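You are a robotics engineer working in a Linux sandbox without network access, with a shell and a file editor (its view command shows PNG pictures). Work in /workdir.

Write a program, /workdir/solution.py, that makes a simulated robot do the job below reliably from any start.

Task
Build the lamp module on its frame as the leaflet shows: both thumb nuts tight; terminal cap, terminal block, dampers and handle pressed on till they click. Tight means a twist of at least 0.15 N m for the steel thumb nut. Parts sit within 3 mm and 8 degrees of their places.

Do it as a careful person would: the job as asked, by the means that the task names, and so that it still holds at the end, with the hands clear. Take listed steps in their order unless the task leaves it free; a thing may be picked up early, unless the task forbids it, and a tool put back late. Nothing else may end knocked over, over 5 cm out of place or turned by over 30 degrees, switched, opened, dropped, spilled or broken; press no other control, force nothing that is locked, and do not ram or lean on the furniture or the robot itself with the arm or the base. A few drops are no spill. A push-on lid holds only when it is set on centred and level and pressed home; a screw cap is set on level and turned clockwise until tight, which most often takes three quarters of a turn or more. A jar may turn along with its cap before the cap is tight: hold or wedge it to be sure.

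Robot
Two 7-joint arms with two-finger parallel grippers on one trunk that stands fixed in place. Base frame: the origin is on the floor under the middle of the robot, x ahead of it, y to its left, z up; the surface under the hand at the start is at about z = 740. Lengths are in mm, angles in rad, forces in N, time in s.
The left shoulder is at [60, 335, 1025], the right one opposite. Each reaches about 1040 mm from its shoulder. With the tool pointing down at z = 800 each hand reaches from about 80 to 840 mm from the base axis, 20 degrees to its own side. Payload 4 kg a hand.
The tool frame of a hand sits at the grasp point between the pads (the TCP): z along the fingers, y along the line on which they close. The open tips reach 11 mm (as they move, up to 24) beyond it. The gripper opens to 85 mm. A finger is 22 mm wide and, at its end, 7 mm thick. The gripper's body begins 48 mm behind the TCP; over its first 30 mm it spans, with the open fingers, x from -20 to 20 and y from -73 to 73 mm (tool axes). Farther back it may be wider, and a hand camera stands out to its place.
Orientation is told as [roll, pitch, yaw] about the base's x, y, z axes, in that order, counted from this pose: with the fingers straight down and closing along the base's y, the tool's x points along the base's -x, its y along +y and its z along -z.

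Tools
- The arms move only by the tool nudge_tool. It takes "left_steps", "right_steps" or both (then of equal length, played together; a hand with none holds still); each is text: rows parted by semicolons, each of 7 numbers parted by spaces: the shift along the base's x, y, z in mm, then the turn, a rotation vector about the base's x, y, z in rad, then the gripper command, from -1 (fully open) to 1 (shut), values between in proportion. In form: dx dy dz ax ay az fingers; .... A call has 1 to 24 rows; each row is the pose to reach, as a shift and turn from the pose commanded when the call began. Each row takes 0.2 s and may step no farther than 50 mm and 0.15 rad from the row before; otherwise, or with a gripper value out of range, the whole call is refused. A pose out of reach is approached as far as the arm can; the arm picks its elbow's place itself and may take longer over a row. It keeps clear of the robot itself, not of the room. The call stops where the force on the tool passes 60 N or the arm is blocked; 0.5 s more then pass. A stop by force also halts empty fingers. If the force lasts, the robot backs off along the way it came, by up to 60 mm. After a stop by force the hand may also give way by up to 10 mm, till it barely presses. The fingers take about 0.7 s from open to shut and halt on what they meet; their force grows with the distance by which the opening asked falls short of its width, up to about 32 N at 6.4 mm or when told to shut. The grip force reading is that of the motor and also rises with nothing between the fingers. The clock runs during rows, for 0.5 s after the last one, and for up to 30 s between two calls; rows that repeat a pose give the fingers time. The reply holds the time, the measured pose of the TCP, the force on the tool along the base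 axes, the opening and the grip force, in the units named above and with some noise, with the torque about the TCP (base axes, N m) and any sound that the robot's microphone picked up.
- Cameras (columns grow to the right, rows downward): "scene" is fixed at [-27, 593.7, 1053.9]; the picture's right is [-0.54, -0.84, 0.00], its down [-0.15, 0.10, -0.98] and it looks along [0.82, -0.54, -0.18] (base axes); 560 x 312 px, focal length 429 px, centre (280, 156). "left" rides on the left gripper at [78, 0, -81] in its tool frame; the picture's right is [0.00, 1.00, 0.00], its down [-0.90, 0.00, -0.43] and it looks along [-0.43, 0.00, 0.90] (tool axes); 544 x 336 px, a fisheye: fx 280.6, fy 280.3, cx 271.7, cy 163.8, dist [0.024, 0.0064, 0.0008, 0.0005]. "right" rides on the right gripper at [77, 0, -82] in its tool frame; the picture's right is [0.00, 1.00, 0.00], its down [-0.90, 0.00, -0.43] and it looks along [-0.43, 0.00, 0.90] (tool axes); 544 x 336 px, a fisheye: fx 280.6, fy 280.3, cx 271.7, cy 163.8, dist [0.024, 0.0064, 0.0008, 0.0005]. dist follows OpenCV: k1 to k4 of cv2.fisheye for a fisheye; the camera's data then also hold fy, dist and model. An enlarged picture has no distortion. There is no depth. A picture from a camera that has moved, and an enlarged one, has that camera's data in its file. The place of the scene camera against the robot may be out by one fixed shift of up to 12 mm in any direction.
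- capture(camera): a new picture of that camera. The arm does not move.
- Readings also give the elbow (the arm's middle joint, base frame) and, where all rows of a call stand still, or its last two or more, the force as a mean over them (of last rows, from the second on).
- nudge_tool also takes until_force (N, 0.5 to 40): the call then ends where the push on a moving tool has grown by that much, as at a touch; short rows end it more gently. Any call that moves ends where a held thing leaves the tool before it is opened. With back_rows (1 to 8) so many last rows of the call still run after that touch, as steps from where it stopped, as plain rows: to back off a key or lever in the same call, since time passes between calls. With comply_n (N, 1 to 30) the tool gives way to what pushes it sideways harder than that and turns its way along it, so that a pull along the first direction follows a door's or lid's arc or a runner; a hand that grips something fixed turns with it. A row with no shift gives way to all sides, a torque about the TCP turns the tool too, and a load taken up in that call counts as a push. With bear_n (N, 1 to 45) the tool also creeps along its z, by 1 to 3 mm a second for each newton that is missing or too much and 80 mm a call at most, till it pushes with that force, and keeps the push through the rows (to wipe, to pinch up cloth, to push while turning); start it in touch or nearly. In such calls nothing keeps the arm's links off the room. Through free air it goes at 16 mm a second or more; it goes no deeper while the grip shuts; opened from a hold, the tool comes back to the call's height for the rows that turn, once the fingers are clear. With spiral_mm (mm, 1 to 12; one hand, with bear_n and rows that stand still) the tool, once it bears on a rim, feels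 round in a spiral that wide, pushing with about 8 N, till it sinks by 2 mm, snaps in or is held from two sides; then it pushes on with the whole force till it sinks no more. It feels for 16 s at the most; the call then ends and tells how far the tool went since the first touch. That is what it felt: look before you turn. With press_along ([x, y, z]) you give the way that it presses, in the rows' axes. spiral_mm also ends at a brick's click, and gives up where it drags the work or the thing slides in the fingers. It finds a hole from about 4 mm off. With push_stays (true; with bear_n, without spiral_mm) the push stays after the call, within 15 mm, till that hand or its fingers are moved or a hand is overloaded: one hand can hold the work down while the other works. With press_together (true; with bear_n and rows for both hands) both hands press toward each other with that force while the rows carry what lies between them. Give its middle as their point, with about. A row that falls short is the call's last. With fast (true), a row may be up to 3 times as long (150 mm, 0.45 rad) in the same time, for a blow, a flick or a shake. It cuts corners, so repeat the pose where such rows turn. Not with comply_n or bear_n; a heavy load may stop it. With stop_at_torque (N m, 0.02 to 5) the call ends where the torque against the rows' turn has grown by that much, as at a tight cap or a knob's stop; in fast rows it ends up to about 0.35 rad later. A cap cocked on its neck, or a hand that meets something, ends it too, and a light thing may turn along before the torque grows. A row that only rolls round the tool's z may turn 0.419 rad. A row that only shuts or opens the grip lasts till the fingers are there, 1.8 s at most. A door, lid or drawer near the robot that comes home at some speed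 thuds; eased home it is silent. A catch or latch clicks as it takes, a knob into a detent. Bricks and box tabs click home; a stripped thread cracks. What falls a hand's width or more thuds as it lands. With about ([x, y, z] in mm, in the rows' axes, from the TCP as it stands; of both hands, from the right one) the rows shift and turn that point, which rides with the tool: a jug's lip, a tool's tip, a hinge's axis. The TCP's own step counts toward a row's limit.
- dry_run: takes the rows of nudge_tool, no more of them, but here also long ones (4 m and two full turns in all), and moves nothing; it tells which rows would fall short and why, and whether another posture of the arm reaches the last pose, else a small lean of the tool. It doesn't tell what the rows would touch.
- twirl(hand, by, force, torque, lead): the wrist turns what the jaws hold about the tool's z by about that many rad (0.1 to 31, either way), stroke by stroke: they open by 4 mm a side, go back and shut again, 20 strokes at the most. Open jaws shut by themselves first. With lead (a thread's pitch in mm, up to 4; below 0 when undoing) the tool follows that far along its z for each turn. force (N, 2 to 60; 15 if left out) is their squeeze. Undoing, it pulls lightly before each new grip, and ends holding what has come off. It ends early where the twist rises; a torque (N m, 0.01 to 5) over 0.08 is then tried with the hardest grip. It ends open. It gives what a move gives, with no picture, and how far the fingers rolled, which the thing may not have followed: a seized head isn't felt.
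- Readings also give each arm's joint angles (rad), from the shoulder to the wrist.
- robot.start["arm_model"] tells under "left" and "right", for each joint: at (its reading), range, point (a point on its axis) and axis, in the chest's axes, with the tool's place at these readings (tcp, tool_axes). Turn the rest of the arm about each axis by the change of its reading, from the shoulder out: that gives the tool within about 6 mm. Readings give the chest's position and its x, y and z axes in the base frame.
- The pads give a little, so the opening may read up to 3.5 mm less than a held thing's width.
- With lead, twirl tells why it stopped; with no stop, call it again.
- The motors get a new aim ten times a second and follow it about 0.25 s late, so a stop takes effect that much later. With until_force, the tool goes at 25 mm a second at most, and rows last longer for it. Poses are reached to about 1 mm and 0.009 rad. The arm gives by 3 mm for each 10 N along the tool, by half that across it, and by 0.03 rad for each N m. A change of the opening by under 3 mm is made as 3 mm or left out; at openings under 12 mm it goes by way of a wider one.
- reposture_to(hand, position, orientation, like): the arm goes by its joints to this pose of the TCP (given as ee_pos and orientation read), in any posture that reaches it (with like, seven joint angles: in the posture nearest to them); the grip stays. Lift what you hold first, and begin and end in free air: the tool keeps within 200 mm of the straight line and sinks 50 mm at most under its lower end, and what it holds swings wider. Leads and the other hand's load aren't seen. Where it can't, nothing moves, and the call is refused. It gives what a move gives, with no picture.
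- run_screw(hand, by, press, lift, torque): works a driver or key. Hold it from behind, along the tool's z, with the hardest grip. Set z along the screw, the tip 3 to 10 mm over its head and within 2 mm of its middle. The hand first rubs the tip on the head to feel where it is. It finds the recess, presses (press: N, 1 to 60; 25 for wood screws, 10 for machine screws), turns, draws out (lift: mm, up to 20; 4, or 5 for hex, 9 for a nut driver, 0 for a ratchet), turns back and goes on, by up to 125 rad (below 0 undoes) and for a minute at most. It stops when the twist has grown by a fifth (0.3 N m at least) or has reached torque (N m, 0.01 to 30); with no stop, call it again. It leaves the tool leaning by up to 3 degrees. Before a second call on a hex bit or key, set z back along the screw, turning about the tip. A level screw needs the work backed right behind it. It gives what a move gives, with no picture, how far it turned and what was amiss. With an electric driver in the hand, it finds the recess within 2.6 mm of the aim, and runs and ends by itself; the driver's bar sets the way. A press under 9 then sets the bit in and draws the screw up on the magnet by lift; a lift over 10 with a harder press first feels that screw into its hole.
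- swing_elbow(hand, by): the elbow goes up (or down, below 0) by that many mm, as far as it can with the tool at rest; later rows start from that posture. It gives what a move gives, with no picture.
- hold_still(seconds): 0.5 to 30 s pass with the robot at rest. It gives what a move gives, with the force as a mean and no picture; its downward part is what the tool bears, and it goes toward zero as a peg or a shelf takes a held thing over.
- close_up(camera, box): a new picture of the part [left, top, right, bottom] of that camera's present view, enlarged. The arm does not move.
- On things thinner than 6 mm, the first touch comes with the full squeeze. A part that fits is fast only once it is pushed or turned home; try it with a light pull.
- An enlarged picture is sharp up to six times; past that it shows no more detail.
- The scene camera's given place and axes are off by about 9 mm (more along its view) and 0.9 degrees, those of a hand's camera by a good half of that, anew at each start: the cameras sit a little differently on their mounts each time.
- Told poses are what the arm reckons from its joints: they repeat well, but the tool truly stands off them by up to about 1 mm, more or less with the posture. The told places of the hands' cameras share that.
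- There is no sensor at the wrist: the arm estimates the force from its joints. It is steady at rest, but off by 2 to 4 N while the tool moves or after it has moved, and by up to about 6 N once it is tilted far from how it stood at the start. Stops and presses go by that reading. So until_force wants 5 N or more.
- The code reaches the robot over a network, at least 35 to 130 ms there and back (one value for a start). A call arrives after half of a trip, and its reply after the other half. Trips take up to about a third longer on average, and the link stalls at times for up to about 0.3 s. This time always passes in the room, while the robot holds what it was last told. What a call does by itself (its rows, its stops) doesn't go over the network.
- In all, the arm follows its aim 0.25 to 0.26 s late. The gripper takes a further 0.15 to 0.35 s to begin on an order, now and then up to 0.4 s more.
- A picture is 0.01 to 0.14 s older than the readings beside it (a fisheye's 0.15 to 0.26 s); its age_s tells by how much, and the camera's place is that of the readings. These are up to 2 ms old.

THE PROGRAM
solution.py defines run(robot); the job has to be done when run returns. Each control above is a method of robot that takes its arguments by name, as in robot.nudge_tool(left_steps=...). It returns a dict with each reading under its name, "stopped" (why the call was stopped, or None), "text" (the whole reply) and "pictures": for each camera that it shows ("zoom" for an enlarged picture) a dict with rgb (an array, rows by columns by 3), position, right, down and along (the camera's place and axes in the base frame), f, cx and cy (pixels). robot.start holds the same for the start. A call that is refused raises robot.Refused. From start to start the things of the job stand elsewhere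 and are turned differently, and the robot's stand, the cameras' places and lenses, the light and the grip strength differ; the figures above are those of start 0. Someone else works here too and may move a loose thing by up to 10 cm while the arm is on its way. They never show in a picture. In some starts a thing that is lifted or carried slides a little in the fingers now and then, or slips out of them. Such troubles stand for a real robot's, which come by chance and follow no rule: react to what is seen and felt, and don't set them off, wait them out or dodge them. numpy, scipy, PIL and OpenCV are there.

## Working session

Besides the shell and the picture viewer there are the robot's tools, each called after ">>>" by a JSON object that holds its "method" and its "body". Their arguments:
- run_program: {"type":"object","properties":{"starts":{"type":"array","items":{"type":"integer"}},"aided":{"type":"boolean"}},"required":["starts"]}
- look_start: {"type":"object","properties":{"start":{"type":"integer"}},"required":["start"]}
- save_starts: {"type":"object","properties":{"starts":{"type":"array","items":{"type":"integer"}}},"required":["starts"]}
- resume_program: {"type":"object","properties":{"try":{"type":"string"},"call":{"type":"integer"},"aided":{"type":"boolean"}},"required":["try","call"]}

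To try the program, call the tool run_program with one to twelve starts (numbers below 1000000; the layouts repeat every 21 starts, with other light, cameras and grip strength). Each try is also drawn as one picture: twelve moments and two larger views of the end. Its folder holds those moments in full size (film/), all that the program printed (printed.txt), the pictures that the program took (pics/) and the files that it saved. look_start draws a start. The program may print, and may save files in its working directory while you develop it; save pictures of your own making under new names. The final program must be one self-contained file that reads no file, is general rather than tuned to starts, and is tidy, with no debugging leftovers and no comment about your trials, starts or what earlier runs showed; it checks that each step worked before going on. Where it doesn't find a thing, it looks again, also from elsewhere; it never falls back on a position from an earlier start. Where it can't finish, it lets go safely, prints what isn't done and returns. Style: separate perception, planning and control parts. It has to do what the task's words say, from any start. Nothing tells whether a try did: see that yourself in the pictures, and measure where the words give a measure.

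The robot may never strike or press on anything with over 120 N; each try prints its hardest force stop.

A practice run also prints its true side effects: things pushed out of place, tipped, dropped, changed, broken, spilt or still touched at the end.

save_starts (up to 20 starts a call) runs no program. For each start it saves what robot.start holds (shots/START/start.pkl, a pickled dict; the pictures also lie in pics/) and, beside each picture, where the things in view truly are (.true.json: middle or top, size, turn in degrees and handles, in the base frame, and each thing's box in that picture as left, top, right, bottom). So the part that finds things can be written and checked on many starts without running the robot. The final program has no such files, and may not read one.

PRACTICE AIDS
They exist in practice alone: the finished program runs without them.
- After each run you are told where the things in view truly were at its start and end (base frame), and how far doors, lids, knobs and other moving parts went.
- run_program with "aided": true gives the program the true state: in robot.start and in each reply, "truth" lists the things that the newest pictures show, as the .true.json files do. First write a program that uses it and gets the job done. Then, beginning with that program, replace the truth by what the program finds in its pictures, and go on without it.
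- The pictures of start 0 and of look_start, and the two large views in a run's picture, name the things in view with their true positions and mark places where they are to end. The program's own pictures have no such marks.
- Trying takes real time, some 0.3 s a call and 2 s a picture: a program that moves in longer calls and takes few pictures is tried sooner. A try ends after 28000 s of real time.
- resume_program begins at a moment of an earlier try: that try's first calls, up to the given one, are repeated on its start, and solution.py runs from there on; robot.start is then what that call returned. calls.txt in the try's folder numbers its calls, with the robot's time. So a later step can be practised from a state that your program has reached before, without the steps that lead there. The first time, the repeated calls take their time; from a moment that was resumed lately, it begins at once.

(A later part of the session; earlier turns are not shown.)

```bash
cd /workdir && ls -la . src dev runs && cat src/a_base.py
```

```text
.:
total 40
drwxr-xr-x  8 agent agent 4096 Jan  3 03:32 .
drwxr-xr-x 22 root  root  4096 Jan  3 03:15 ..
drwxr-xr-x  2 agent agent 4096 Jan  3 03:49 dev
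drwxr-xr-x  2 agent agent 4096 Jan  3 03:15 pics
drwxr-xr-x  9 agent agent 4096 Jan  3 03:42 runs
drwxr-xr-x 22 agent agent 4096 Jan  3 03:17 shots
-rw-r--r--  1 agent agent 2492 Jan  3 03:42 solution.py
drwxr-xr-x  2 agent agent 4096 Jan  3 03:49 src
drwxr-xr-x  3 agent agent 4096 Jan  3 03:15 start0

dev:
total 80
drwxr-xr-x 2 agent agent 4096 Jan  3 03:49 .
drwxr-xr-x 8 agent agent 4096 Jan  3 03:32 ..
-rw-r--r-- 1 agent agent 2105 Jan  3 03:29 ba0.py
-rw-r--r-- 1 agent agent 1229 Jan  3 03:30 ba1.py
-rw-r--r-- 1 agent agent 1514 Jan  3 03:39 cal1.py
-rw-r--r-- 1 agent agent 1621 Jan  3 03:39 dfing.py
-rw-r--r-- 1 agent agent 1372 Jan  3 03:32 dframe.py
-rw-r--r-- 1 agent agent 1725 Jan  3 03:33 dframe2.py
-rw-r--r-- 1 agent agent 3204 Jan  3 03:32 dims.py
-rw-r--r-- 1 agent agent 3343 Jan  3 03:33 dparts.py
-rw-r--r-- 1 agent agent 2746 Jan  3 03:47 dparts2.py
-rw-r--r-- 1 agent agent  364 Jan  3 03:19 e1.py
-rw-r--r-- 1 agent agent  966 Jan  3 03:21 e2.py
-rw-r--r-- 1 agent agent 2095 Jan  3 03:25 e3.py
-rw-r--r-- 1 agent agent 2471 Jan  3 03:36 e4.py
-rw-r--r-- 1 agent agent  443 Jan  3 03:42 e5.py
-rw-r--r-- 1 agent agent 2049 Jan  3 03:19 explib.py
-rw-r--r-- 1 agent agent  928 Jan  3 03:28 geo.py
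-rw-r--r-- 1 agent agent  594 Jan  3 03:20 mont.py
-rw-r--r-- 1 agent agent  760 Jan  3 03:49 t1.py

runs:
total 36
drwxr-xr-x 9 agent agent 4096 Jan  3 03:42 .
drwxr-xr-x 8 agent agent 4096 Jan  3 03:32 ..
drwxr-xr-x 4 agent agent 4096 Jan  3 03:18 002_start0
drwxr-xr-x 4 agent agent 4096 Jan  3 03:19 003_start0
drwxr-xr-x 4 agent agent 4096 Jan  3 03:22 004_start0
drwxr-xr-x 4 agent agent 4096 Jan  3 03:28 005_start18
drwxr-xr-x 4 agent agent 4096 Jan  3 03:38 006_start18
drwxr-xr-x 4 agent agent 4096 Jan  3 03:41 007_start18
drwxr-xr-x 4 agent agent 4096 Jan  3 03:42 008_start18

src:
total 40
drwxr-xr-x 2 agent agent 4096 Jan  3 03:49 .
drwxr-xr-x 8 agent agent 4096 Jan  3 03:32 ..
-rw-r--r-- 1 agent agent 6227 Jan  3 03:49 a_base.py
-rw-r--r-- 1 agent agent 5560 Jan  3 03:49 b_models.py
-rw-r--r-- 1 agent agent 8627 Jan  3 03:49 c_view.py
-rw-r--r-- 1 agent agent 1123 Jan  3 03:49 d_find.py
"""Builds the lamp module on its frame, in the order of the leaflet.

Lengths are in mm, angles in rad, forces in N.  A pose is a 4 x 4 matrix; `a_b` is the pose of b in a's axes.
"""
import functools
import itertools
import time

import cv2
import numpy as np
from scipy.spatial import ConvexHull
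from scipy.spatial.transform import Rotation

# ======================================================================================================
# Geometry
# ======================================================================================================

UP = np.array([0.0, 0.0, 1.0])


def pose(shift=(0, 0, 0), turn=(0, 0, 0)):
    """Pose from a shift and a rotation vector."""
    m = np.eye(4)
    m[:3, :3] = cv2.Rodrigues(np.array(turn, float))[0]
    m[:3, 3] = shift
    return m


def upright(x, y, z, yaw=0.0):
    return pose((x, y, z), (0, 0, yaw))


def inverse(m):
    out = np.eye(4)
    out[:3, :3] = m[:3, :3].T
    out[:3, 3] = -m[:3, :3].T @ m[:3, 3]
    return out


def apply(m, points):
    return np.asarray(points, float) @ m[:3, :3].T + m[:3, 3]


def turn_of(m):
    return Rotation.from_matrix(m[:3, :3]).as_rotvec()


def yaw_of(m):
    return float(np.arctan2(m[1, 0] - m[0, 1], m[0, 0] + m[1, 1]))


def tilt_of(m):
    return float(np.arccos(np.clip(m[2, 2], -1, 1)))


def wrap(angle, period=2 * np.pi):
    return (angle + period / 2) % period - period / 2


def norm(v):
    return float(np.linalg.norm(v))


def box(x0, x1, y0, y1, z0, z1, bevel=0.0):
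    """Corner points of a box whose edges are bevelled."""
    low, high = np.minimum([x0, y0, z0], [x1, y1, z1]), np.maximum([x0, y0, z0], [x1, y1, z1])
    signs = np.array(list(itertools.product((-1, 1), repeat=3)), float)
    middle, half = (low + high) / 2, (high - low) / 2
    if not bevel:
        return middle + signs * half
    return np.vstack([middle + signs * (half - bevel * (1 - axis)) for axis in np.eye(3)])


def circle(x, y, z, radius, n=32):
    a = np.arange(n) * 2 * np.pi / n
    return np.column_stack([x + radius * np.cos(a), y + radius * np.sin(a), np.full(n, z)])


def lathe(x, y, profile, n=32):
    """Points of an upright round body; profile lists (radius, height)."""
    return np.vstack([circle(x, y, z, r, n) for r, z in profile])


def rectangle(x0, x1, y0, y1, z):
    return np.array([[x0, y0, z], [x1, y0, z], [x1, y1, z], [x0, y1, z]], float)


class Shape:
    """A rigid thing: convex solids that show edges, flat marks on it, and solids that only hide things."""

    def __init__(self, solids=(), marks=(), hidden=(), creases=True):
        self.points = np.vstack([*solids, *marks, *hidden])
        self.planes, self.balls = [], []
        edges, first = [], 0
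        for number, points in enumerate(solids):
            edges += self._solid_edges(self._add_solid(points), first, number, creases)
            first += len(points)
        for points in marks:
            facing = np.cross(points[1] - points[0], points[2] - points[1])
            facing /= norm(facing)
            edges += [(first + i, first + (i + 1) % len(points), -1, True, facing, facing) for i in range(len(points))]
            first += len(points)
        for points in hidden:
            self._add_solid(points)
        self.start, self.end, self.owner, self.crease, self.side_a, self.side_b = map(np.array, zip(*edges))

    def _add_solid(self, points):
        hull = ConvexHull(points)
        self.planes.append(np.unique(hull.equations.round(6), axis=0))
        middle = (points.min(0) + points.max(0)) / 2
        self.balls.append((middle, np.linalg.norm(points - middle, axis=1).max()))
        return hull

    @staticmethod
    def _solid_edges(hull, first, number, creases):
        edges = []
        for face, (corners, neighbours) in enumerate(zip(hull.simplices, hull.neighbors)):
            for k, other in enumerate(neighbours):
                a, b = hull.equations[face, :3], hull.equations[other, :3]
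                if other > face and a @ b < 0.99999:
                    i, j = np.delete(corners, k)
                    edges.append((first + i, first + j, number, creases and a @ b < 0.85, a, b))
        return edges

    def hides(self, eye, points, owners=None, margin=0.0):
        """Which points lie behind or inside this shape as seen from eye (all in the shape's axes)."""
        hidden = np.zeros(len(points), bool)
        rays = eye - points
        rays /= np.linalg.norm(rays, axis=1, keepdims=True)
        for number, (planes, (middle, radius)) in enumerate(zip(self.planes, self.balls)):
            near = ~hidden & (np.linalg.norm(np.cross(middle - points, rays), axis=1) < radius + margin)
            if owners is not None:
                near &= owners != number
            if not near.any():
                continue
            height = points[near] @ planes[:, :3].T + planes[:, 3] - margin
            rate = rays[near] @ planes[:, :3].T
            crossing = -height / np.where(np.abs(rate) < 1e-9, 1e-9, rate)
            enter = np.where(rate <= -1e-9, crossing, -np.inf).max(1)
            leave = np.where(rate > -1e-9, crossing, np.inf).min(1)
            hidden[near] = leave > np.maximum(enter, 0.15 + 3 * margin)
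        return hidden

    def edge_samples(self, eye, spacing):
        """Samples on the edges that eye can see: (edge numbers, fractions along them)."""
        a, b = self.points[self.start], self.points[self.end]
        sight = eye - a
        sight /= np.linalg.norm(sight, axis=1, keepdims=True)
        front_a, front_b = (sight * self.side_a).sum(1), (sight * self.side_b).sum(1)
        shown = (front_a * front_b < 0) | (self.crease & (np.minimum(front_a, front_b) > 0.12))
        reach = np.cumsum(np.linalg.norm(b - a, axis=1) * shown)
        along = np.arange(spacing / 2, reach[-1], spacing)
        edges = np.searchsorted(reach, along)
        fractions = 1 - (reach[edges] - along) / np.linalg.norm(b - a, axis=1)[edges]
        seen = ~self.hides(eye, self.at(edges, fractions), self.owner[edges])
        return edges[seen], fractions[seen]

    def at(self, edges, fractions):
        a, b = self.points[self.start[edges]], self.points[self.end[edges]]
        return a + (b - a) * fractions[:, None]
```

```bash
cd /workdir && cat src/b_models.py && cat src/c_view.py && cat src/d_find.py
```

```text
# ======================================================================================================
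# What the things look like.  Each has its origin under its middle; the frame has it under the lamp's place.
# ======================================================================================================

BOTH = (-1, 1)
FLOOR = 6.0
STUDS = [(-38, 0), (38, 0)]


def slot_guides(x, y, half_long, half_short, top, along_x):
    boxes = []
    for s in BOTH:
        walls = [(s * half_long, s * (half_long + 2.5), -half_short - 2.5, half_short + 2.5)]
        walls += [(s * (half_long - 3.5), s * half_long, q * half_short, q * (half_short + 2.5)) for q in BOTH]
        for u0, u1, v0, v1 in walls:
            if not along_x:
                u0, u1, v0, v1 = v0, v1, u0, u1
            boxes.append(box(x + u0, x + u1, y + v0, y + v1, FLOOR, top))
    return boxes


def corner_guides(half, arm, top):
    return [wall for s in BOTH for q in BOTH
            for wall in (box(s * half, s * (half + 2.5), q * (half - arm), q * (half + 2.5), FLOOR, top),
                         box(s * (half - arm), s * half, q * half, q * (half + 2.5), FLOOR, top))]


def frame_shape():
    solids = [box(-84, 91, s * 42.5, s * 45, FLOOR, 9.4) for s in BOTH]
    solids += [box(x, x + 2.5, -42.5, 42.5, FLOOR, 9.4) for x in (-84, 88.5)]
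    for x, y in STUDS:
        solids += [lathe(x, y, [(4.45, FLOOR), (4.45, 25.1)], 20), lathe(x, y, [(2.5, 25.1), (2.5, 36.5), (1.5, 38)], 20)]
    solids += [lathe(x, s * y, [(2.97, FLOOR), (2.97, 14.6), (2, 16)], 20) for x, y in ((-70, 16), (-54, 31)) for s in BOTH]
    marks = [circle(x, s * 35, FLOOR + 0.15, 2.94, 20) for x in (-75, 40) for s in BOTH]
    marks += [rectangle(-61.1, -46.9, -3.55, 3.55, FLOOR + 0.05), circle(0, 0, FLOOR + 0.05, 13.93)]
    hidden = [box(-84, 91, -45, 45, 0, FLOOR - 0.2)] + corner_guides(16.6, 4.2, 9.5) + corner_guides(26.6, 5.5, 25.5)
    hidden += [box(s * 20.3, s * 26.6, q * 20.3, q * 26.6, FLOOR, 19) for s in BOTH for q in BOTH]
    hidden += slot_guides(0, 35.5, 20.6, 3.1, 16.5, True) + slot_guides(0, -35.5, 20.6, 3.1, 16.5, True)
    hidden += slot_guides(56, 0, 22.6, 6.1, 15.5, False) + slot_guides(76, 20, 12.6, 8.1, 12.5, False)
    hidden += slot_guides(76, -20, 11.6, 3.1, 15.5, False)
    return Shape(solids, marks, hidden)


FRAME = frame_shape()
DOME = [(22.4 * np.cos(a), 6.1 + 28.2 * np.sin(a)) for a in np.linspace(0.02, 1.16, 14)]
GLASS = Shape([box(-16, 16, -16, 16, 0, 10, 1.0)],
              [circle(0, 0, 10.1, 12.75), rectangle(-15.1, 15.1, -15.1, 15.1, 10.01)], creases=False)
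LAMP = Shape([box(-26, 26, -26, 26, 0, 6.4, 0.85), lathe(0, 0, DOME), lathe(0, 0, [(9, 31), (9, 47.1), (8.45, 47.7)]),
              lathe(0, 0, [(2.32, 47.7), (2.32, 54.7), (1.25, 56)], 16)], creases=False)
SCREEN = Shape([box(-20, 20, -2.5, 2.5, 0, 28, 0.82)], hidden=[box(-15.5, 15.5, -3.1, 3.1, 4, 22)], creases=False)
PLATE = Shape([box(-46, 46, -28.9, 28.9, 0, 3, 0.3)] + [box(-17.4, 17.4, s * 26.8, s * 29, 3, 14, 0.3) for s in BOTH],
              [circle(0, 0, 3, 23.67), circle(-38, 0, 3, 3.13, 20), circle(38, 0, 3, 3.13, 20)], creases=False)
NUT = Shape([lathe(0, 0, [(7.5, 0), (7.5, 2.65)]), lathe(0, 0, [(5.47, 2.65), (5.47, 20.2)]),
             lathe(0, 0, [(11.28, 20.2), (11.28, 30)])], [circle(0, 0, 30, 2.69, 20)])
CAP = Shape([lathe(0, 0, [(7.7, 0), (7.96, 0.3), (7.96, 15.35), (7.3, 16)])], creases=False)
DUCT = Shape([box(-22, 22, -5.5, 5.5, 0, 32, 0.85)], creases=False)
BLOCK = Shape([box(-7.5, 7.5, -12, 12, 0, 24, 0.65)],
              [circle(0, s * 6.1, 24.05, r, 20) for s in BOTH for r in (2.2, 3.43)], creases=False)
CARD = Shape([box(-11, 11, -2.5, 2.5, 0, 28, 0.85), box(-4.5, 4.5, -2.9, 2.9, 13.3, 21.9)], creases=False)
DAMPER = Shape([lathe(0, 0, [(7.2, 0), (7.46, 0.3), (7.46, 15.35), (6.8, 16)])], creases=False)
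HANDLE = Shape([lathe(0, s * 16, [(5.96, 0), (5.96, 30.5)]) for s in BOTH] + [box(-6, 6, -22.95, 22.95, 28, 39.1, 2.55)],
               creases=False)


def tip_depth(gap):
    """How far the finger tips stand beyond the TCP at this opening."""
    return np.sqrt(57 ** 2 - (gap / 2 - 6) ** 2) - 32.5


def finger_solids(gap, s):
    """Pad, the rib behind it, knuckle and links of one finger, in tool axes."""
    y, tip = gap / 2, tip_depth(gap)
    outline = [(q * (6.3 + 4.7 * np.cos(a)), 4.7 * (1 - np.sin(a))) for q in BOTH for a in np.linspace(0, np.pi / 2, 5)]
    pad = [(x, s * (y + out), tip - up) for x, up in outline + [(-11, 37.4), (11, 37.4)] for out in (0, 6.6)]
    rib = [(q * 7.5, s * (y + out), tip - up) for q in BOTH
           for out, up in ((6.6, 7.1), (10.85, 7.1), (13.25, 10.7), (13.25, 36), (6.6, 36))]
    knuckle = [(q * 14, s * (y + out), tip - up) for q in BOTH
               for out, up in ((1, 38), (14, 36.5), (28, 41), (32, 47), (1, 52), (32, 52))]
    links = [(q * 14, s * (y + out), tip - 52) for q in BOTH for out in (1, 32)]
    links += [(q * 20, s * (y + out), tip - 62) for q in BOTH for out in (0, 38)]
    links += [(q * 20, s * out, -85) for q in BOTH for out in (6, 72)]
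    return [np.array(points) for points in (pad, rib, knuckle, links)]


HAND_BODY = [box(-20, 20, -42, 42, -48, -95), box(-39, 39, -42, 42, -95, -170),
             box(58, 98, -17, 17, -78, -118), box(-55, -28, -17, 17, -79, -135)]


@functools.lru_cache(maxsize=64)
def _fingers_shape(gap):
    left, right = finger_solids(gap, -1), finger_solids(gap, 1)
    return Shape(left[:2] + right[:2], hidden=left[2:] + right[2:])


def fingers_shape(gap):
    return _fingers_shape(round(gap, 1))


# ======================================================================================================
# Perception: pictures and edge fitting
# ======================================================================================================

class View:
    """One picture of a hand camera.  `told` is the camera's pose as reported, `camera` the corrected one."""

    def __init__(self, picture, mount_error=np.eye(4)):
        self.rgb = np.ascontiguousarray(picture["rgb"][:, :, :3])
        self.focal = np.array([picture["f"], picture.get("fy", picture["f"])], float)
        self.centre = np.array([picture["cx"], picture["cy"]], float) - 0.5
        self.distortion = np.array(picture["dist"], float) if picture.get("model") == "fisheye" else None
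        self.told = np.eye(4)
        axes = np.column_stack([picture["right"], picture["down"], picture["along"]])
        self.told[:3, :3] = Rotation.from_matrix(axes).as_matrix()
        self.told[:3, 3] = picture["position"]
        self.camera = self.told @ mount_error
        self.tone = cv2.GaussianBlur(np.sqrt(self.rgb.astype(np.float32) + 8), (0, 0), 0.8)

    def edge_field(self):
        """Thinned edges as vectors at twice their angle, so that both signs of contrast count alike."""
        slopes = [cv2.Sobel(self.tone, cv2.CV_32F, *way, scale=1 / 8) for way in ((1, 0), (0, 1))]
        dx, dy = (2 * slope - slope.mean(2, keepdims=True) for slope in slopes)
        power = (dx * dx + dy * dy).mean(2)
        peak = cv2.dilate(power, np.ones((3, 3), np.uint8)) + 1e-9
        weight = (power / peak) ** 2 / (peak + 0.2 ** 2)
        return np.dstack([(dx * dx - dy * dy).mean(2) * weight, 2 * (dx * dy).mean(2) * weight])

    def pixels(self, points):
        """Picture places of points given in the camera's axes."""
        if self.distortion is None:
            return points[:, :2] / np.maximum(points[:, 2:], 1e-3) * self.focal + self.centre
        return fisheye_pixels(points, self.focal, self.centre, self.distortion)

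    def project(self, points):
        return self.pixels(apply(inverse(self.camera), np.atleast_2d(points)))

    def contains(self, pixels, border=2):
        return ((pixels > border) & (pixels < np.array(self.rgb.shape[1::-1]) - 1 - border)).all(-1)


def fisheye_pixels(points, focal, centre, distortion):
    off_axis = np.maximum(np.hypot(points[:, 0], points[:, 1]), 1e-9)
    angle = np.arctan2(off_axis, points[:, 2])
    bent = angle * np.polyval([*distortion[::-1], 1.0], angle ** 2)
    return points[:, :2] * (bent / off_axis)[:, None] * focal + centre


def sample(image, pixels):
    pixels = pixels.astype(np.float32)
    return cv2.remap(image, pixels[..., 0], pixels[..., 1], cv2.INTER_LINEAR, borderMode=cv2.BORDER_REPLICATE)


class Trace:
    """The edges of a shape laid over one view, with the picture's edge strength across each of them."""

    STEP = 0.5

    def __init__(self, view, shape, camera_shape, screens, reach_mm, spacing_px=6):
        scale = view.focal[0] / norm(apply(camera_shape, shape.points.mean(0)))
        self.view, self.shape, self.scale = view, shape, scale
        edges, fractions = shape.edge_samples(inverse(camera_shape)[:3, 3], spacing_px / scale)
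        points = apply(camera_shape, shape.at(edges, fractions))
        keep = view.contains(view.pixels(points), 4) & (points[:, 2] > 20)
        for screen, camera_screen in screens:
            screen_camera = inverse(camera_screen)
            keep[keep] = ~screen.hides(screen_camera[:3, 3], apply(screen_camera, points[keep]), margin=0.4)
        self.edges, self.fractions = edges[keep], fractions[keep]
        self.points = shape.at(self.edges, self.fractions)
        self.pixels = view.pixels(points[keep])
        ahead = view.pixels(apply(camera_shape, shape.at(self.edges, self.fractions + 0.01))) - self.pixels
        tangents = ahead / np.maximum(np.linalg.norm(ahead, axis=1, keepdims=True), 1e-12)
        self.normals = tangents[:, ::-1] * [1, -1]
        count = int(np.ceil(max(reach_mm * scale, 5) / self.STEP))
        self.offsets = np.arange(-count, count + 1) * self.STEP
        self.strength = self._strength(tangents, count) if len(self.edges) else np.zeros((0, 2 * count + 1))

    def _strength(self, tangents, count):
        across = np.arange(-count - 2, count + 3) * self.STEP
        lines = self.pixels[:, None] + self.normals[:, None] * across[:, None]
        tone = sum(sample(self.view.tone, lines + k * tangents[:, None]) for k in (-2.4, -1.2, 0, 1.2, 2.4)) / 5
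        slope = (tone[:, 4:] - tone[:, :-4]) / (4 * self.STEP)
        grey = slope.mean(2)
        slope = np.sqrt(grey ** 2 + 4 * slope.var(2))
        peak = cv2.dilate(slope, np.ones((1, 7), np.uint8))
        return (slope / np.maximum(peak, 1e-6)) ** 6 * peak ** 2 / (peak ** 2 + 0.15 ** 2)

    def shift(self, camera_shape, points=None):
        """How far each sample moves across its edge when the shape takes another pose."""
        moved = self.view.pixels(apply(camera_shape, self.points if points is None else points))
        return ((moved - self.pixels) * self.normals).sum(1)

    def pull(self, shift, width):
        """Where the picture draws each sample to, and how firmly (0 to 1)."""
        weight = self.strength * np.exp(-0.5 * ((self.offsets - shift[:, None]) / width) ** 2)
        total = weight.sum(1) + 1e-9
        return weight @ self.offsets / total, total / (total + 0.8)

    def support(self, shift, width=1.2):
        """Each sample's edge strength (0 to 1) at its place."""
        return (self.strength * np.exp(-0.5 * ((self.offsets - shift[:, None]) / width) ** 2)).max(1, initial=0)


def fit_edges(scene, spread, reach_mm, guess=None):
    """Finds the values that lay model edges best onto picture edges.

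    scene(values) lists (view, shape, camera_shape, screens); the values are expected within `spread` of zero.
    Returns the values and, for each entry of the scene, the share of its edges that the picture bears out.
    """
    spread = np.array(spread, float)
    values = np.zeros(len(spread)) if guess is None else np.array(guess, float)
    while True:
        traces = [Trace(*entry, reach_mm) for entry in scene(values)]
        nudged = [scene(values + 1e-3 * step) for step in np.diag(spread)]
        slopes = [np.column_stack([trace.shift(entries[k][2]) for entries in nudged]) / 1e-3
                  for k, trace in enumerate(traces)]
        change = np.zeros(len(spread))
        for share in (0.5, 0.5, 0.4, 0.4, 0.3, 0.3, 0.2, 0.2, 0.15, 0.15):
            normal, gradient = np.eye(len(spread)), -values / spread
            for trace, slope in zip(traces, slopes):
                width = max(share * reach_mm * trace.scale, 1.2)
                goal, firmness = trace.pull(slope @ change, width)
                weighted = slope.T * firmness / (4 * width ** 2)
                normal, gradient = normal + weighted @ slope, gradient + weighted @ goal
            change = np.linalg.solve(normal, gradient)
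        values = values + change * spread
        if reach_mm <= 0.6:
            return values, [float(t.support(s @ change).sum() / max(len(s), 12)) for t, s in zip(traces, slopes)]
        reach_mm = max(reach_mm / 2, 0.6)


def match_edges(view, shape, camera_shape, changes, blur_mm, screens=()):
    """Scores many poses (camera_shape @ change) by how well the shape's edges meet edges of like direction."""
    trace = Trace(view, shape, camera_shape, screens, 0.6, 10)
    if len(trace.points) < 8:
        return np.zeros(len(changes))
    chosen = np.linspace(0, len(trace.points) - 1, min(len(trace.points), 160)).astype(int)
    points, normals = trace.points[chosen], trace.normals[chosen]
    field = cv2.GaussianBlur(view.edge_field, (0, 0), max(blur_mm * trace.scale, 0.8))
    poses = camera_shape @ np.asarray(changes)
    moved = np.einsum("kij,nj->kni", poses[:, :3, :3], points) + poses[:, None, :3, 3]
    found = sample(field, view.pixels(moved.reshape(-1, 3)).reshape(len(poses), -1, 2))
    doubled = np.column_stack([normals[:, 0] ** 2 - normals[:, 1] ** 2, 2 * normals[:, 0] * normals[:, 1]])
    return np.sqrt(np.maximum((found * doubled).sum(2), 0)).mean(1)


def grid(*ranges):
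    """All combinations of values from ranges given as (half width, step)."""
    return np.array(list(itertools.product(*[np.arange(-(half // step), half // step + 0.5) * step
                                             for half, step in ranges])))


def shifts(offsets):
    poses = np.tile(np.eye(4), (len(offsets), 1, 1))
    poses[:, :3, 3] = offsets
    return poses


# ======================================================================================================
# Perception: the camera's mount, things on the bench, the part in the hand
# ======================================================================================================

def fit_mount(views, gaps, told_mount):
    """The camera's true pose in the tool, from views of the fingers.  Returns it with the edges' support."""
    camera_tool, fingers = inverse(told_mount), [fingers_shape(gap) for gap in gaps]
    offsets = grid((15, 1.5), (15, 1.5), (18, 3))
    changes = inverse(camera_tool) @ shifts(offsets) @ camera_tool
    scores = sum(match_edges(view, shape, camera_tool, changes, 0.8) for view, shape in zip(views, fingers))

    def placed(values):
        return pose(values[:3]) @ camera_tool @ pose(turn=values[3:])

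    def scene(values):
        return [(view, shape, placed(values), ()) for view, shape in zip(views, fingers)]

    values, support = fit_edges(scene, [8, 8, 8, 0.012, 0.012, 0.012], 2.4, [*offsets[scores.argmax()], 0, 0, 0])
    return inverse(placed(values)), min(support)
```

```bash
cd /workdir && cat dev/explib.py && cat dev/dims.py && cat dev/mont.py && cat solution.py | head -100; cat shots/0/pics/000_scene.true.json
```

```text
import numpy as np, cv2, pickle, time
from scipy.spatial.transform import Rotation as Rot
R0=np.diag([-1.,1.,-1.])
def Rz(a): return Rot.from_rotvec([0,0,a]).as_matrix()
def Ry(a): return Rot.from_rotvec([0,a,0]).as_matrix()
def Rx(a): return Rot.from_rotvec([a,0,0]).as_matrix()
class Arm:
    def __init__(s,robot,hand):
        s.r=robot; s.h=hand; s.g=-1; s.upd(robot.start)
    def upd(s,r):
        s.last=r
        if s.h+'_ee_pos' in r:
            s.p=np.array(r[s.h+'_ee_pos'],float)
            s.R=Rot.from_euler('xyz',r[s.h+'_orientation']).as_matrix()
        return r
    def rows(s,rows,**kw):
        t=';'.join(' '.join('%.4f'%v for v in r) for r in rows)
        return s.upd(s.r.nudge_tool(**{s.h+'_steps':t},**kw))
    def go(s,p,R=None,g=None,step=40,**kw):
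        if R is None: R=s.R
        if g is not None: s.g=g
        while True:
            d=np.array(p,float)-s.p; w=Rot.from_matrix(R@s.R.T).as_rotvec()
            n=max(1,int(np.ceil(max(np.linalg.norm(d)/step,np.linalg.norm(w)/0.14))))
            m=min(n,23)
            rows=[list(d*(i+1)/n)+list(w*(i+1)/n)+[s.g] for i in range(m)]
            rows.append(rows[-1])
            r=s.rows(rows,**kw)
            if m==n or r['stopped']: return r
    def cam(s):
        Rt=s.R@R0
        return s.p+Rt@np.array([78,0,-81.]), Rt@np.array([[0,1,0],[-.903,0,-.43],[-.43,0,.903]]).T
    def zoom(s,P,z):
        c,Rc=s.cam(); q=Rc.T@(np.array(P)-c)
        r=np.hypot(q[0],q[1]); th=np.arctan2(r,q[2]); td=th*(1+.024*th**2+.0064*th**4)
        u=271.7+280.6*td*q[0]/max(r,1e-9); v=163.8+280.3*td*q[1]/max(r,1e-9)
        h=272/z
        box=[max(0,u-h),max(0,v-h),min(544,u+h),min(336,v+h)]
        return s.r.close_up(camera=s.h,box=[int(round(b)) for b in box])
    def lookpose(s,P,dist,R):
        Rt=R@R0
        c=np.array(P)-dist*(Rt@np.array([-.43,0,.903]))
        return c-Rt@np.array([78,0,-81.])
def save(r,n):
    for k,v in r['pictures'].items():
        cv2.imwrite(f'{n}_{k}.png', v['rgb'][:,:,::-1])
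        pickle.dump(v,open(f'{n}_{k}.pkl','wb'))
"""offline: fit named dimensions of a shape + per-view camera corrections"""
import glob,pickle,sys
exec(open('/workdir/src/a_base.py').read()); exec(open('/workdir/src/c_view.py').read())
def load(f): return pickle.load(open(f,'rb'))
def draw(view,shape,cs,screens=(),k=1,crop=False):
    t=Trace(view,shape,cs,screens,0.6,3)
    im=cv2.resize(view.rgb,None,fx=k,fy=k,interpolation=cv2.INTER_CUBIC)
    s=t.support(np.zeros(len(t.pixels)))
    for p,q in zip(t.pixels,s):
        x,y=((p+.5)*k-.5).round().astype(int); im[y,x]=(255,0,0) if q<.4 else (255,255,0)
    if crop and len(s):
        a=np.maximum((t.pixels.min(0)*k-20).astype(int),0);b=(t.pixels.max(0)*k+20).astype(int); im=im[a[1]:b[1],a[0]:b[0]]
    return im
def montage(ims,cols,out='/tmp/m.png'):
    h=max(i.shape[0] for i in ims);w=max(i.shape[1] for i in ims)
    M=np.zeros((-(-len(ims)//cols)*h,cols*w,3),np.uint8)
    for k,i in enumerate(ims): M[k//cols*h:k//cols*h+i.shape[0],k%cols*w:k%cols*w+i.shape[1]]=i
    cv2.imwrite(out,M[:,:,::-1])
def fit_dims(make,dims,views,place,vsig=(.3,.3,.3,.001,.001,.001),psig=(2,2,.3,.03),reaches=(3,2,1.2,.8,.6,.6),mount=None,V0=None,screens=None):
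    """dims: name->(value,sigma). place: x,y,z,yaw. mount: optional sigma of a common mount error"""
    names=list(dims); d0=np.array([dims[n][0] for n in names],float)
    msig=np.full(6,1e-6) if mount is None else mount
    sig=np.r_[[dims[n][1] for n in names],psig,msig,np.tile(vsig,len(views))]; n=len(names)
    x=np.zeros(len(sig))
    if V0 is not None: x[n+10:]=V0.ravel()
    def cs(x,k):
        e=x[n+10+6*k:n+16+6*k]
        return inverse(views[k].camera@pose(x[n+4:n+7],x[n+7:n+10])@pose(e[:3],e[3:]))@upright(*(np.array(place)+x[n:n+4]))
    def pts(x):
        kw=make(**dict(zip(names,d0+x[:n]))); return np.vstack([*kw.get('solids',()),*kw.get('marks',()),*kw.get('hidden',())])
    for reach in reaches:
        sh=Shape(**make(**dict(zip(names,d0+x[:n]))))
        tr=[Trace(v,sh,cs(x,k),screens(k,cs(x,k)) if screens else (),reach,4) for k,v in enumerate(views)]
        J=[np.zeros((len(t.edges),len(x))) for t in tr]
        for i in range(len(x)):
            y=x.copy();y[i]+=1e-3*sig[i]
            P=pts(y) if i<n else sh.points
            for k,t in enumerate(tr):
                if i>=n+10 and (i-n-10)//6!=k: continue
                a,b=P[sh.start[t.edges]],P[sh.end[t.edges]]
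                J[k][:,i]=t.shift(cs(y,k),a+(b-a)*t.fractions[:,None])/1e-3
        c=np.zeros(len(x))
        for share in (.5,.5,.4,.4,.3,.3,.2,.2,.15,.15):
            N=np.eye(len(x));g=-x/sig
            for t,j in zip(tr,J):
                w=max(share*reach*t.scale,1.2); goal,f=t.pull(j@c,w); W=j.T*f/(w*w); N+=W@j; g+=W@goal
            c=np.linalg.solve(N,g)
        x+=c*sig
    sd=np.sqrt(np.diag(np.linalg.inv(N)))*sig
    print(' '.join('%s=%.2f(%.2f)'%(m,d0[i]+x[i],sd[i]) for i,m in enumerate(names)))
    print('place',(np.array(place)+x[n:n+4]).round(3),'mount',x[n+4:n+10].round(4),'support',[round(float(t.support(j@c).mean()),2) if len(j) else 0 for t,j in zip(tr,J)])
    return Shape(**make(**dict(zip(names,d0+x[:n])))),[cs(x,k) for k in range(len(views))],x[n+10:].reshape(-1,6),dict(zip(names,d0+x[:n]))
import cv2,numpy as np,sys
out,cols,scale=sys.argv[1],int(sys.argv[2]),float(sys.argv[3])
ims=[cv2.imread(f) for f in sys.argv[4:]]
ims=[cv2.resize(i,None,fx=scale,fy=scale,interpolation=cv2.INTER_AREA if scale<1 else cv2.INTER_CUBIC) for i in ims]
h=max(i.shape[0] for i in ims);w=max(i.shape[1] for i in ims)
rows=(len(ims)+cols-1)//cols
M=np.zeros((rows*h,cols*w,3),np.uint8)
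for k,i in enumerate(ims):
    M[k//cols*h:k//cols*h+i.shape[0],k%cols*w:k%cols*w+i.shape[1]]=i
    cv2.putText(M,sys.argv[4+k].split('/')[-1][:-4],(k%cols*w+3,k//cols*h+12),0,0.42,(0,255,255),1)
cv2.imwrite(out,M)
import numpy as np, cv2, pickle, time
from scipy.spatial.transform import Rotation as Rot
R0=np.diag([-1.,1.,-1.])
def Rz(a): return Rot.from_rotvec([0,0,a]).as_matrix()
def Ry(a): return Rot.from_rotvec([0,a,0]).as_matrix()
def Rx(a): return Rot.from_rotvec([a,0,0]).as_matrix()
class Arm:
    def __init__(s,robot,hand):
        s.r=robot; s.h=hand; s.g=-1; s.upd(robot.start)
    def upd(s,r):
        s.last=r
        if s.h+'_ee_pos' in r:
            s.p=np.array(r[s.h+'_ee_pos'],float)
            s.R=Rot.from_euler('xyz',r[s.h+'_orientation']).as_matrix()
        return r
    def rows(s,rows,**kw):
        t=';'.join(' '.join('%.4f'%v for v in r) for r in rows)
        return s.upd(s.r.nudge_tool(**{s.h+'_steps':t},**kw))
    def go(s,p,R=None,g=None,step=40,**kw):
        if R is None: R=s.R
        if g is not None: s.g=g
        while True:
            d=np.array(p,float)-s.p; w=Rot.from_matrix(R@s.R.T).as_rotvec()
            n=max(1,int(np.ceil(max(np.linalg.norm(d)/step,np.linalg.norm(w)/0.14))))
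            m=min(n,23)
            rows=[list(d*(i+1)/n)+list(w*(i+1)/n)+[s.g] for i in range(m)]
            rows.append(rows[-1])
            r=s.rows(rows,**kw)
            if m==n or r['stopped']: return r
    def cam(s):
        Rt=s.R@R0
        return s.p+Rt@np.array([78,0,-81.]), Rt@np.array([[0,1,0],[-.903,0,-.43],[-.43,0,.903]]).T
    def zoom(s,P,z):
        c,Rc=s.cam(); q=Rc.T@(np.array(P)-c)
        r=np.hypot(q[0],q[1]); th=np.arctan2(r,q[2]); td=th*(1+.024*th**2+.0064*th**4)
        u=271.7+280.6*td*q[0]/max(r,1e-9); v=163.8+280.3*td*q[1]/max(r,1e-9)
        h=272/z
        box=[max(0,u-h),max(0,v-h),min(544,u+h),min(336,v+h)]
        return s.r.close_up(camera=s.h,box=[int(round(b)) for b in box])
    def lookpose(s,P,dist,R):
        Rt=R@R0
        c=np.array(P)-dist*(Rt@np.array([-.43,0,.903]))
        return c-Rt@np.array([78,0,-81.])
def save(r,n):
    for k,v in r['pictures'].items():
        cv2.imwrite(f'{n}_{k}.png', v['rgb'][:,:,::-1])
        pickle.dump(v,open(f'{n}_{k}.pkl','wb'))
def run(robot):
    L=Arm(robot,'left')
    R=Rz(0.279)@Ry(-0.15)
    L.go([728,47,860],R,1)
    def rep(n,c):
        r=L.last; print(n,'t',r['t'],(L.p-c).round(2),r['left_orientation'],r['left_ft_force'],r['stopped'])
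    L.go([728,47,768],R)
    c=L.p.copy(); rep('at',0)
    for i in range(11):
        L.rows([[-.961*(k+1),-.276*(k+1),0,0,0,0,1] for k in range(5)],until_force=25); rep('push',c)
    L.go(L.p+[5,0,0]); L.go(L.p+[0,0,60])
{"time_s": 0.0, "things": [{"name": "lamp frame", "centre": [716.0, 60.0, 759.0], "size": [175.0, 90.0, 38.0], "yaw": -100.0, "tilt": 0, "foot_top_z": [740.0, 778.0], "box": [256, 206, 346, 236]}, {"name": "front glass", "centre": [589.0, 195.0, 745.0], "size": [32.0, 32.0, 10.0], "yaw": -60.0, "tilt": 0, "foot_top_z": [740.0, 750.0], "box": [268, 248, 292, 262]}, {"name": "vent screen", "centre": [732.0, -183.0, 762.0], "size": [40.0, 5.0, 28.0], "yaw": 7.0, "tilt": 0, "foot_top_z": [748.0, 776.0], "box": [369, 190, 383, 204]}, {"name": "vent screen", "centre": [736.0, -218.0, 762.0], "size": [40.0, 5.0, 28.0], "yaw": 7.0, "tilt": 0, "foot_top_z": [748.0, 776.0], "box": [377, 188, 391, 202]}, {"name": "reflector lamp", "centre": [688.0, 227.0, 768.0], "size": [52.0, 52.0, 56.0], "yaw": -103.0, "tilt": 0, "foot_top_z": [740.0, 796.0], "box": [222, 215, 255, 250]}, {"name": "clamp plate", "centre": [792.0, 352.0, 747.0], "size": [92.0, 58.0, 14.0], "yaw": -57.0, "tilt": 0, "foot_top_z": [740.0, 754.0], "box": [130, 227, 184, 248]}, {"name": "air duct", "centre": [740.0, -255.0, 764.0], "size": [44.0, 11.0, 32.0], "yaw": 7.0, "tilt": 0, "foot_top_z": [748.0, 780.0], "box": [385, 184, 402, 199]}, {"name": "hour counter card", "centre": [745.0, -292.0, 762.0], "size": [22.0, 5.0, 28.0], "yaw": 7.0, "tilt": 0, "foot_top_z": [748.0, 776.0], "box": [398, 185, 405, 196]}, {"name": "steel thumb nut", "centre": [536.0, 168.0, 755.0], "size": [23.0, 23.0, 30.0], "yaw": -117.0, "tilt": 0, "foot_top_z": [740.0, 770.0], "box": [304, 246, 317, 267]}, {"name": "blue damper",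 "centre": [576.0, -90.0, 748.0], "size": [15.0, 15.0, 16.0], "yaw": -83.0, "tilt": 0, "foot_top_z": [740.0, 756.0], "box": [393, 222, 401, 232]}, {"name": "steel thumb nut", "centre": [712.0, 386.0, 755.0], "size": [23.0, 23.0, 30.0], "yaw": -94.0, "tilt": 0, "foot_top_z": [740.0, 770.0], "box": [145, 238, 159, 258]}, {"name": "blue damper", "centre": [633.0, -126.0, 748.0], "size": [15.0, 15.0, 16.0], "yaw": -124.0, "tilt": 0, "foot_top_z": [740.0, 756.0], "box": [385, 213, 392, 221]}, {"name": "terminal cap", "centre": [845.0, 163.0, 748.0], "size": [16.0, 16.0, 16.0], "yaw": -98.0, "tilt": 0, "foot_top_z": [740.0, 756.0], "box": [228, 208, 235, 217]}, {"name": "terminal block", "centre": [803.0, -67.0, 752.0], "size": [15.0, 24.0, 24.0], "yaw": -56.0, "tilt": 0, "foot_top_z": [740.0, 764.0], "box": [316, 195, 327, 207]}, {"name": "lamp handle", "centre": [557.0, -155.0, 759.0], "size": [12.0, 46.0, 39.0], "yaw": -73.0, "tilt": 0, "foot_top_z": [740.0, 779.0], "box": [415, 208, 437, 230]}, {"name": "slotted parts holder", "centre": [738.0, -238.0, 748.0], "size": [144.0, 70.0, 17.0], "yaw": -83.0, "tilt": 0, "foot_top_z": [740.0, 757.0], "box": [360, 193, 416, 210]}]}
```

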